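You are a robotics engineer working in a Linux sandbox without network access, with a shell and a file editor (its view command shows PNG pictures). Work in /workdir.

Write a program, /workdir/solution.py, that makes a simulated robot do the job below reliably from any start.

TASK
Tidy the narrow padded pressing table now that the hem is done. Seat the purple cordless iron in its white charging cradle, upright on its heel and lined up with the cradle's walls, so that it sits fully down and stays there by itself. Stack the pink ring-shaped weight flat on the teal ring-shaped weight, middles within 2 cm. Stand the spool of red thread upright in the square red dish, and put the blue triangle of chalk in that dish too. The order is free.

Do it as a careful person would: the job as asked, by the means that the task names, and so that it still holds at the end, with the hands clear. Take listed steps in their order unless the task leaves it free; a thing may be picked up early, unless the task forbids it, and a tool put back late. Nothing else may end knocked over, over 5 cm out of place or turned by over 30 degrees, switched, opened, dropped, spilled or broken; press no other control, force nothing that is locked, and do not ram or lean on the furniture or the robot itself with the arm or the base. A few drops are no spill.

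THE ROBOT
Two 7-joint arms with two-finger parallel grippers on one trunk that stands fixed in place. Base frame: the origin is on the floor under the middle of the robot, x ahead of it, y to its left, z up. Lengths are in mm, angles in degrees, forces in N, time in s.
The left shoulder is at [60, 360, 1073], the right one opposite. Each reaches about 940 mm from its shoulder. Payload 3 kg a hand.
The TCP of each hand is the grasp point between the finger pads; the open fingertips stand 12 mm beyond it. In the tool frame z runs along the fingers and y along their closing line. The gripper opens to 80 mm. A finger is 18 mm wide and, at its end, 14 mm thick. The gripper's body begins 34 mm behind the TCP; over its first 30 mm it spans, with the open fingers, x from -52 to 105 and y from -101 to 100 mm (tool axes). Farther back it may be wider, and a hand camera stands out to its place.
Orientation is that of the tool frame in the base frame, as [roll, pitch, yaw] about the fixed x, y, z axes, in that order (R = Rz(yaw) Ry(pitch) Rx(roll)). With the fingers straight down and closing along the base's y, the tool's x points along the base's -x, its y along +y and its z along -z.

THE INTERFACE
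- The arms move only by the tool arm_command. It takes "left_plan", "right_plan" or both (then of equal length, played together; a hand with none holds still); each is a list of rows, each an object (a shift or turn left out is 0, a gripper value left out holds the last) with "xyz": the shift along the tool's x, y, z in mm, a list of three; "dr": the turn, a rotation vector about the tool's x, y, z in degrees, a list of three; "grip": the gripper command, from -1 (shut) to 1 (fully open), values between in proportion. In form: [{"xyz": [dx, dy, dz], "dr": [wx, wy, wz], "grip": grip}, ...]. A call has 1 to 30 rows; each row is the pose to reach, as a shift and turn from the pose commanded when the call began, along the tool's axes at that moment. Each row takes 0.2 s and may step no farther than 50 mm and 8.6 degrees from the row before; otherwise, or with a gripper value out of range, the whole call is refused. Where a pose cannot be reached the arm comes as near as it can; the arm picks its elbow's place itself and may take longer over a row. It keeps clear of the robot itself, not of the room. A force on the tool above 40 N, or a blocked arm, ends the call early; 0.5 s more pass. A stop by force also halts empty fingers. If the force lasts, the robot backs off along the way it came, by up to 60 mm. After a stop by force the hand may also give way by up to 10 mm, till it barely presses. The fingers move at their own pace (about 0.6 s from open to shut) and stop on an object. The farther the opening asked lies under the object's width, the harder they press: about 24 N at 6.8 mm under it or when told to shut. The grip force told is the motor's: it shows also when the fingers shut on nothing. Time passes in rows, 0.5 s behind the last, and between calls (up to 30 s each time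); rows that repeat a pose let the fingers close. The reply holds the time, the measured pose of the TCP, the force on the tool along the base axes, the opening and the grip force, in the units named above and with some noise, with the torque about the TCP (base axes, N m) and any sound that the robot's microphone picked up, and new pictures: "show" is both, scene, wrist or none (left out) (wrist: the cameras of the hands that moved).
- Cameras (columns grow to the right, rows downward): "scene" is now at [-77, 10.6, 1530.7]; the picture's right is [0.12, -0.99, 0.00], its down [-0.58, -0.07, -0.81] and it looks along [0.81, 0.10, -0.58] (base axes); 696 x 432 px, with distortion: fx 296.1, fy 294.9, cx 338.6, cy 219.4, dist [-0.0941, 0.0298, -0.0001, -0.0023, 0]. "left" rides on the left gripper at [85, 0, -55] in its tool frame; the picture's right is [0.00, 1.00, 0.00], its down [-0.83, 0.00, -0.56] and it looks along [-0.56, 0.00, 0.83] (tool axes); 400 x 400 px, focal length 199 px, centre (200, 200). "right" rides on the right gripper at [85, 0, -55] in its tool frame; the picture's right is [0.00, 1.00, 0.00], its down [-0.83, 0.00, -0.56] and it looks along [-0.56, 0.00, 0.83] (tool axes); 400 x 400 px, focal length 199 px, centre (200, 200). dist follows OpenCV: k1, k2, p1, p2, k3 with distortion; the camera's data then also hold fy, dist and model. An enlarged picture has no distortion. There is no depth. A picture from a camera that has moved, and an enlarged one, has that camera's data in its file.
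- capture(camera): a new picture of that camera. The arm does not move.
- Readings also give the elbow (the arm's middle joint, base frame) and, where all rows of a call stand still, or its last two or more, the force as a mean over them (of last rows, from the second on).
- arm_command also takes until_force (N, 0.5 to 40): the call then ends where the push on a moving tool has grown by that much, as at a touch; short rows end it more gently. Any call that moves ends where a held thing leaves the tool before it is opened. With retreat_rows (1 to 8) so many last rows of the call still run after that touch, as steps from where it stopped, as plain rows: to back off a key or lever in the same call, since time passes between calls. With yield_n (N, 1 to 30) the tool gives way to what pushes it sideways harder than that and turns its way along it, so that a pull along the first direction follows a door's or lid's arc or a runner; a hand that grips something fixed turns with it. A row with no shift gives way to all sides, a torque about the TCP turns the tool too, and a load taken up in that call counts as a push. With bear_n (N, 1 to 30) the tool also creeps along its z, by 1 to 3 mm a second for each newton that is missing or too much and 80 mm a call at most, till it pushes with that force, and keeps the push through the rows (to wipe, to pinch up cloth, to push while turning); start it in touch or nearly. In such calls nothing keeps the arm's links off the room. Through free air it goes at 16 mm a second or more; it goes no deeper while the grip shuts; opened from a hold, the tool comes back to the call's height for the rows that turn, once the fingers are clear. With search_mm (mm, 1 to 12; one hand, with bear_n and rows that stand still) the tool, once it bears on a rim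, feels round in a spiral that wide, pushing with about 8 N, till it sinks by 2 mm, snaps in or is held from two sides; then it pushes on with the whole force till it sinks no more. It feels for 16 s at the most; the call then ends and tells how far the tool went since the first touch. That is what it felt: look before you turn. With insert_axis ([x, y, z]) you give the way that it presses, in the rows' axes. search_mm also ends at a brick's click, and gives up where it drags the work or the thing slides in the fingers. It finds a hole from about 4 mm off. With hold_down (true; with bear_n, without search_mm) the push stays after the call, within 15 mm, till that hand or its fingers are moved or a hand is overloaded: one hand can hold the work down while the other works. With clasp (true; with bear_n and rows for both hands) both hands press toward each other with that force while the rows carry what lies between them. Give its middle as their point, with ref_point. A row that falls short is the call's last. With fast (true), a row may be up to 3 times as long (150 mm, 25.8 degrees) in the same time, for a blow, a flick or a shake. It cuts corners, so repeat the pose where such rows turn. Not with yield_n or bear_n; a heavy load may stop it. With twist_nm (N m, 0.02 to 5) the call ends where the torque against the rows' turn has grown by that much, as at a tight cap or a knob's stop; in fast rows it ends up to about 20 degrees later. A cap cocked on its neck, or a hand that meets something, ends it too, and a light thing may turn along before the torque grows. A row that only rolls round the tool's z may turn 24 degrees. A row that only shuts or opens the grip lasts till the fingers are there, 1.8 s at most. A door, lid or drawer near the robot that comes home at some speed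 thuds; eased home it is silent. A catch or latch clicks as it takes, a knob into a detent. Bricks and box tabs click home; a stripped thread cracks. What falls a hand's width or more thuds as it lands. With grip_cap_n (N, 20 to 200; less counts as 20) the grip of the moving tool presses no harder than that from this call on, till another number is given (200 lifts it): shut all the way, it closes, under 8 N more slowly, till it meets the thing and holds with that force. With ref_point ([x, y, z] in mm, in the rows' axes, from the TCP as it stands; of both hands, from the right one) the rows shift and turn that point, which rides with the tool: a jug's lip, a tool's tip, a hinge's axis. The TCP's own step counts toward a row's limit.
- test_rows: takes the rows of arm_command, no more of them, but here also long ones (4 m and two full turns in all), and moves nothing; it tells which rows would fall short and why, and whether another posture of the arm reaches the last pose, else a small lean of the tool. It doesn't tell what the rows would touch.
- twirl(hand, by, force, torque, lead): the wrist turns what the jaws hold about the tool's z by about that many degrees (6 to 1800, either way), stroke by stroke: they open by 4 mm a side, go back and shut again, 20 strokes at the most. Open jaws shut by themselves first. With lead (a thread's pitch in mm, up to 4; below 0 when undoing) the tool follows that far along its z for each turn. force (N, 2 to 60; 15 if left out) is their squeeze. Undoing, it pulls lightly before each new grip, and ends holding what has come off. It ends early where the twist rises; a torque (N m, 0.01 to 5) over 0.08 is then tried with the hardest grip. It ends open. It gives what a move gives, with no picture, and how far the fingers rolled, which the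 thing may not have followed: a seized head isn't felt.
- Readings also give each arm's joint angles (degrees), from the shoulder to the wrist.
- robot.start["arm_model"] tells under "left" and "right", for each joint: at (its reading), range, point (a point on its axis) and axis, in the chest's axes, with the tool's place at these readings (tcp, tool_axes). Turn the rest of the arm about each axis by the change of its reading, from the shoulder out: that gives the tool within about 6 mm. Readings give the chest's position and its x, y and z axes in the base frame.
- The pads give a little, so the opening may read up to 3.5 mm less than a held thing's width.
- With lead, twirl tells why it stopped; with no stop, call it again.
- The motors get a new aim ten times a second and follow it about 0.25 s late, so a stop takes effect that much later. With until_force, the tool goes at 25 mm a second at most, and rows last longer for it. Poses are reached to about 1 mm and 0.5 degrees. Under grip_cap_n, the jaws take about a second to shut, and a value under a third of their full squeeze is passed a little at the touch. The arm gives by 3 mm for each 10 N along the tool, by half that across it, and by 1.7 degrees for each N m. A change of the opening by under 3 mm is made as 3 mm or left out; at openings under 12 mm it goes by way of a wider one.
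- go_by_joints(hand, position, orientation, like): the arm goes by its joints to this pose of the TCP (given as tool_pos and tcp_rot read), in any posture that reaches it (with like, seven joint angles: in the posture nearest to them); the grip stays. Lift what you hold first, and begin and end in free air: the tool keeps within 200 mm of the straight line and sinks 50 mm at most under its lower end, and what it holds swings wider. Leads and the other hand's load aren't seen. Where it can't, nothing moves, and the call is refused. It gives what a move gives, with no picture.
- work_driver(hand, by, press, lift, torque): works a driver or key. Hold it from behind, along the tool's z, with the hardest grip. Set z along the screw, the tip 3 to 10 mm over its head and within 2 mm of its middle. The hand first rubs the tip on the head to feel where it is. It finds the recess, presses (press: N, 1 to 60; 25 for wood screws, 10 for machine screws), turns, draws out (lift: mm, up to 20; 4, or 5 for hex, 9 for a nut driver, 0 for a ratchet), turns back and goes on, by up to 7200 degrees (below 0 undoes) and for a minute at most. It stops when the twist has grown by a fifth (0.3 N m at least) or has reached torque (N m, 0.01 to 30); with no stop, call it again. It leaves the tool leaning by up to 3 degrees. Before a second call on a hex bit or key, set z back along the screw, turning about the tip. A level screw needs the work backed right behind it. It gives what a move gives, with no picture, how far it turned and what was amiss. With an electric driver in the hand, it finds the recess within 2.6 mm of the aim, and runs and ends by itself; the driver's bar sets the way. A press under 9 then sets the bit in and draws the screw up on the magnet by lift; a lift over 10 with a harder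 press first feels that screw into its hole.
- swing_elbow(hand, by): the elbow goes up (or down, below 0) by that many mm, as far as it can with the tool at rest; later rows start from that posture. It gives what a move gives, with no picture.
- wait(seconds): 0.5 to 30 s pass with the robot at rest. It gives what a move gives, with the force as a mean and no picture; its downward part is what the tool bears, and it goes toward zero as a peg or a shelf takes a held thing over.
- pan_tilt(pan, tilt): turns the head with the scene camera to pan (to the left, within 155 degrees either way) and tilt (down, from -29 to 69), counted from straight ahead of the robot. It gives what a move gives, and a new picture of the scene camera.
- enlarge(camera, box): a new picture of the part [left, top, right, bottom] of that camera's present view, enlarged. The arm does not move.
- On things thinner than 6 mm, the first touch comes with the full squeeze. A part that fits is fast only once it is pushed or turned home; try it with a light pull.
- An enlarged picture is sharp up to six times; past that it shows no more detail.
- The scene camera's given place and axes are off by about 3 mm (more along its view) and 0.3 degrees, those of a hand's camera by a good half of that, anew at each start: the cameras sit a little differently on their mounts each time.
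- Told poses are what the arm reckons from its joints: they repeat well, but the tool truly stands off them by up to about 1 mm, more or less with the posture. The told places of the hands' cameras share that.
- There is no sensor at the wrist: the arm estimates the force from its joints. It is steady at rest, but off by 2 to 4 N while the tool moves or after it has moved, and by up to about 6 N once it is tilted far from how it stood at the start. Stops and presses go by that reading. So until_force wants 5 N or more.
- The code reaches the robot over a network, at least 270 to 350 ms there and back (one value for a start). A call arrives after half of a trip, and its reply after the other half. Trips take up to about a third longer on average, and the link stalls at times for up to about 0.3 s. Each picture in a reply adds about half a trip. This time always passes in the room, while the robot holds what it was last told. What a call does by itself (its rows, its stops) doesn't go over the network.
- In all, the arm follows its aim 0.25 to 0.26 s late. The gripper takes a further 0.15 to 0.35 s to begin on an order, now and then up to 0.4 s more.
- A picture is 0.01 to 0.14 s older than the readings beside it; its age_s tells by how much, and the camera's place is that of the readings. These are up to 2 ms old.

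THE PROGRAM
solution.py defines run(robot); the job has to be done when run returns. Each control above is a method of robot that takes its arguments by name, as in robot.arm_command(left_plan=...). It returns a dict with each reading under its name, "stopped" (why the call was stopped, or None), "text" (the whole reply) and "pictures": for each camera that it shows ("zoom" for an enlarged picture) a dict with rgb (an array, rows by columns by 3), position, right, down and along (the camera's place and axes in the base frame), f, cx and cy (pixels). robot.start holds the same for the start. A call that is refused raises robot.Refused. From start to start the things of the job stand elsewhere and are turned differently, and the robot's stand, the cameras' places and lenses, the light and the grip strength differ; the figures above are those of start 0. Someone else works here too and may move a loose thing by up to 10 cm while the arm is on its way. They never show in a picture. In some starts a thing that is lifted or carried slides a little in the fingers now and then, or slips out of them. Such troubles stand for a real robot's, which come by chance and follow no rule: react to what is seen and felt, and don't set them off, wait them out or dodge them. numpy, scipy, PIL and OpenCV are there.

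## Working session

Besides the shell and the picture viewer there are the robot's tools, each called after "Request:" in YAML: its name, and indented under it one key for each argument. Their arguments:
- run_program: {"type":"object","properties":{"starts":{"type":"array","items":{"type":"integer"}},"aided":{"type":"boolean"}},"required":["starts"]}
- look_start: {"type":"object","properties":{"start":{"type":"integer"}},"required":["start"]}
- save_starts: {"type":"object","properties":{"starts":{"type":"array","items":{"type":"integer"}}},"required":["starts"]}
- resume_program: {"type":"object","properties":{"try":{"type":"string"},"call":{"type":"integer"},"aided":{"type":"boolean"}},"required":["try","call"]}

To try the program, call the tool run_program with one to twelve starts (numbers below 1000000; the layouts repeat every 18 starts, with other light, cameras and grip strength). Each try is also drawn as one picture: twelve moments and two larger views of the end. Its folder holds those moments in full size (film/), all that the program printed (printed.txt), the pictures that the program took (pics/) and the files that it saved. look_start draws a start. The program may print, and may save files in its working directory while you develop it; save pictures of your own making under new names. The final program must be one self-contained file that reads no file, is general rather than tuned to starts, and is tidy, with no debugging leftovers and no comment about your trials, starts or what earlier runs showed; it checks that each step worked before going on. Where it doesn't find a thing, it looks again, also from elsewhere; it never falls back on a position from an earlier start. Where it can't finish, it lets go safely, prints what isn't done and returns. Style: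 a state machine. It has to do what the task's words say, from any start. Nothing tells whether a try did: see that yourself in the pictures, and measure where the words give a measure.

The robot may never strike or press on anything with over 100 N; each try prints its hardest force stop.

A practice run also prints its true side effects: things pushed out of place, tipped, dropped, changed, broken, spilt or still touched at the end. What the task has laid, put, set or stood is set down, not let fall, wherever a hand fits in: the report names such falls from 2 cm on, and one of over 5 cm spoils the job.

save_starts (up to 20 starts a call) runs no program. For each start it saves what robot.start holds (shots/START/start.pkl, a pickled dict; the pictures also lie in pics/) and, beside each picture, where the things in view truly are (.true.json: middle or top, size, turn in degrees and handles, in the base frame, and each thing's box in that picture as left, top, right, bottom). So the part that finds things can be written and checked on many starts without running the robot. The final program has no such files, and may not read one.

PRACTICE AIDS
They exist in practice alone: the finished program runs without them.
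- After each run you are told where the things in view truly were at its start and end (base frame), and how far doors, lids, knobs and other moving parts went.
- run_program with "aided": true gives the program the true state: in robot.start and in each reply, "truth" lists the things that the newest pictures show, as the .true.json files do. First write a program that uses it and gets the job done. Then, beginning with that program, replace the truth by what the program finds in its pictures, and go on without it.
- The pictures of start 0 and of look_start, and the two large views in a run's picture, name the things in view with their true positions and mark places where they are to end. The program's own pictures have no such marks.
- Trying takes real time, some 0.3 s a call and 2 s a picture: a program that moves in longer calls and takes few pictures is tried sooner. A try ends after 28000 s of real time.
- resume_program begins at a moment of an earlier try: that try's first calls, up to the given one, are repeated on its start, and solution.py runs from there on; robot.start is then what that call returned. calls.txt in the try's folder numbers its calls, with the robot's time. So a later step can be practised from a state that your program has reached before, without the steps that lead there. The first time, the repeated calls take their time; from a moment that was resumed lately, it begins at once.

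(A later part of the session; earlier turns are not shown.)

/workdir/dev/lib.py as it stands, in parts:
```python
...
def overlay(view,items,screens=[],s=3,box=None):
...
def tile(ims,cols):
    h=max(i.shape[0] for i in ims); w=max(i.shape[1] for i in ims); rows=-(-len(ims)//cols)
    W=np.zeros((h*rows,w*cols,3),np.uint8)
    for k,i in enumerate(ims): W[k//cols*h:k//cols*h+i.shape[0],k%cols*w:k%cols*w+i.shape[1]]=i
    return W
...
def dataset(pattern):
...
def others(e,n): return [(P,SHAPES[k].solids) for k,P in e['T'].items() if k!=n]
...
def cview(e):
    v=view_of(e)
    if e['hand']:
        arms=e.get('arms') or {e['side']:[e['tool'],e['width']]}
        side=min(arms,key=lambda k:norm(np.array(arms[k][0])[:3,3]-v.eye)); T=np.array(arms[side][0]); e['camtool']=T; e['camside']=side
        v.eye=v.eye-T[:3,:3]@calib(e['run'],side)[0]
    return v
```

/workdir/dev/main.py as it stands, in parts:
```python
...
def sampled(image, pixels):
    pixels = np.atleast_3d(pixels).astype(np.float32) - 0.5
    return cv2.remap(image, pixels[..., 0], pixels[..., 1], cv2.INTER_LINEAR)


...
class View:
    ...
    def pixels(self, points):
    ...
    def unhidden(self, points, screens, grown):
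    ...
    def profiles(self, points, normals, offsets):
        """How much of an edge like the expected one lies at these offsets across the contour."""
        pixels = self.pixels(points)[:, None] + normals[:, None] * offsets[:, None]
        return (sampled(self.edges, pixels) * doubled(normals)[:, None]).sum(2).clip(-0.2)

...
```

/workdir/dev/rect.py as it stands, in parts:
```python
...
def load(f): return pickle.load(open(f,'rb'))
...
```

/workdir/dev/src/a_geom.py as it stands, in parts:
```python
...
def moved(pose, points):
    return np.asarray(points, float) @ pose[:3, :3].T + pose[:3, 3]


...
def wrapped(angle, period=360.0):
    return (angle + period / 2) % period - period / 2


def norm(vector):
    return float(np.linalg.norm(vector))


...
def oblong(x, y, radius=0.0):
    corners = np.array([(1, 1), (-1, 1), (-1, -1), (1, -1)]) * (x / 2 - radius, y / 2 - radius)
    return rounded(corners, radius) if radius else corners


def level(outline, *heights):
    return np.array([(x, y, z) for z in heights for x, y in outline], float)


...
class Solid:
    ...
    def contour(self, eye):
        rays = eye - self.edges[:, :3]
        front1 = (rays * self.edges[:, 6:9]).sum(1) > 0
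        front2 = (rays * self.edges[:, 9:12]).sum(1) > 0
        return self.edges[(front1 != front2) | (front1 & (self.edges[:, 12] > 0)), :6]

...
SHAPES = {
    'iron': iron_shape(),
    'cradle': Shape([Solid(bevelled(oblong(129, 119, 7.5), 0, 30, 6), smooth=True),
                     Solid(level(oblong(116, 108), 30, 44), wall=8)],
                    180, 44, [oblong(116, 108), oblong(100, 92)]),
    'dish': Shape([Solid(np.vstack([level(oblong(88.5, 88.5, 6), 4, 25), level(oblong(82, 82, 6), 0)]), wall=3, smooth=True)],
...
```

```bash
cd /workdir; cat > /tmp/r3.py <<'E'
exec(open('/workdir/dev/lib.py').read())
from scipy.linalg import eigh
np.set_printoptions(suppress=True,precision=2,linewidth=200)
R=pickle.load(open('/tmp/eval.pkl','rb')); D={e['png']:e for e in dataset('013_*')}; out={}; last=None; col={}
def met(v,sh,P,sc):
    p,n,l,vis=v.contour(sh,P,sc)
    if len(p)<8: return [0,0,0]
    sl=max(0.7,0.7*v.picture['f']/norm(P[:3,3]-v.eye)); on=v.profiles(p,n,np.linspace(-sl,sl,7)).max(1).clip(0)
    w=eigh((n.T*on*l)@n,(n.T*l)@n+np.eye(2)*0.02*l.sum())[0].clip(0)
    return [on@l/l.sum(),np.sqrt(w.prod()),w[0]]
for r in R:
    e=D[r['png']]; n=r['n']
    if last!=r['png']: v=cview(e); last=r['png']
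    sc=others(e,n); k=(n,r['kind'])
    if r['vis']>0.6: out.setdefault(k,[[],[]])[0].append(met(v,SHAPES[n],r['pose'],sc))
    if r['fe']>0.3 and r['fv']>0.35 and r['fc']>0.3 and r['fd']>12: out.setdefault(k,[[],[]])[1].append(met(v,SHAPES[n],r['fpose'],sc))
    if n=='dish':
        for key,P,ok in(('t',r['pose'],r['vis']>0.6),('f',r['fpose'],r['fs']>0.5 and r['fd']>100)):
            if ok:
                pts=moved(P,level(np.vstack([oblong(70,70,10),oblong(40,40)]),4)); pts=pts[v.unhidden(pts,sc,1)]
                if len(pts)>3: h=sampled(v.hsv,v.pixels(pts)[None])[0]; col.setdefault(key,[]).append([np.median(wrapped(h[:,0])),*np.median(h[:,1:],0)])
for k,(t,f) in out.items():
    if t and k[0] in('iron','cradle','spool','chalk','dish'): print(k,'true min',np.min(t,0),'p10',np.percentile(t,10,0),'| false p90',np.percentile(f,90,0) if f else '','max',np.max(f,0) if f else '')
for k,c in col.items(): print(k,np.percentile(c,[0,5,50,95,100],0).T)
E
python3 /tmp/r3.py 2>/dev/null
```

```text
('iron', 'scene') true min [0.48 0.37 0.23] p10 [0.48 0.42 0.32] | false p90 [0.56 0.32 0.2 ] max [0.57 0.41 0.35]
('cradle', 'scene') true min [0.43 0.42 0.37] p10 [0.48 0.46 0.44] | false p90 [0.56 0.54 0.5 ] max [0.57 0.55 0.51]
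('dish', 'scene') true min [0.79 0.76 0.72] p10 [0.81 0.78 0.75] | false p90 [0.59 0.56 0.47] max [0.62 0.6  0.5 ]
('spool', 'scene') true min [0.42 0.4  0.39] p10 [0.5  0.48 0.43] | false p90 [0.35 0.33 0.3 ] max [0.37 0.36 0.34]
('chalk', 'scene') true min [0.35 0.27 0.14] p10 [0.54 0.51 0.41] | false p90 [0.41 0.37 0.26] max [0.41 0.38 0.26]
('cradle', 'own') true min [0.46 0.44 0.42] p10 [0.5  0.48 0.44] | false p90 [0.51 0.49 0.45] max [0.63 0.61 0.57]
('dish', 'own') true min [0.64 0.55 0.4 ] p10 [0.72 0.66 0.55] | false p90 [0.69 0.65 0.61] max [0.8  0.75 0.71]
('cradle', 'watch') true min [0.53 0.53 0.43] p10 [0.58 0.57 0.47] | false p90 [0.51 0.49 0.45] max [0.53 0.51 0.48]
('iron', 'own') true min [0.63 0.52 0.4 ] p10 [0.66 0.53 0.41] | false p90 [0.54 0.32 0.19] max [0.55 0.32 0.19]
('spool', 'own') true min [0.5  0.48 0.43] p10 [0.54 0.52 0.49] | false p90 [0.35 0.32 0.31] max [0.36 0.35 0.32]
('iron', 'watch') true min [0.58 0.51 0.39] p10 [0.59 0.52 0.42] | false p90 [0.52 0.25 0.1 ] max [0.52 0.25 0.11]
('spool', 'watch') true min [0.45 0.42 0.36] p10 [0.45 0.42 0.38] | false p90 [0.42 0.41 0.38] max [0.45 0.43 0.42]
('dish', 'watch') true min [0.79 0.74 0.7 ] p10 [0.79 0.74 0.7 ] | false p90 [0.49 0.45 0.4 ] max [0.5  0.46 0.4 ]
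('chalk', 'own') true min [0.57 0.55 0.48] p10 [0.67 0.65 0.61] | false p90 [0.5  0.39 0.29] max [0.57 0.43 0.34]
f [[-61.72  -1.72  10.8   13.13  14.69]
 [  0.08   0.15   0.42   0.49   0.52]
 [  0.15   0.17   0.26   0.43   0.57]]
t [[-1.61 -0.45  0.87  1.51  2.24]
 [ 0.54  0.63  0.69  0.74  0.79]
 [ 0.23  0.29  0.44  0.65  0.89]]
```

```bash
cd /workdir; cat > /tmp/r4.py <<'E'
exec(open('/workdir/dev/lib.py').read())
R=pickle.load(open('/tmp/eval.pkl','rb')); D={e['png']:e for e in dataset('013_*')}
F=sorted([r for r in R if r['n']=='cradle' and r['fd']>25],key=lambda r:-r['fs']); seen=set(); ims=[]
for r in F:
    k=(r['png'].split('/')[3],r['kind'],round(r['fd']/50))
    if k in seen: continue
    seen.add(k); e=D[r['png']]; v=cview(e); print(k,'%.2f %.2f'%(r['fs'],r['s']))
    im=overlay(v,[(SHAPES['cradle'],r['fpose'],(0,0,255)),(SHAPES['cradle'],r['pose'],(0,255,0))],others(e,'cradle'),1.1); ims.append(im[:440,-560:-120] if im.shape[1]>600 else im)
    if len(ims)==8: break
cv2.imwrite('/tmp/m.png',tile(ims,4))
E
python3 /tmp/r4.py 2>/dev/null
```

```text
('013_start20', 'own', 9) 0.57 0.00
('013_start22', 'own', 4) 0.54 0.75
('013_start21', 'own', 4) 0.54 0.68
('013_start24', 'own', 1) 0.53 0.74
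('013_start22', 'watch', 1) 0.53 0.67
('013_start22', 'own', 10) 0.53 0.00
('013_start19', 'own', 9) 0.53 0.00
('013_start21', 'own', 1) 0.53 0.69
```

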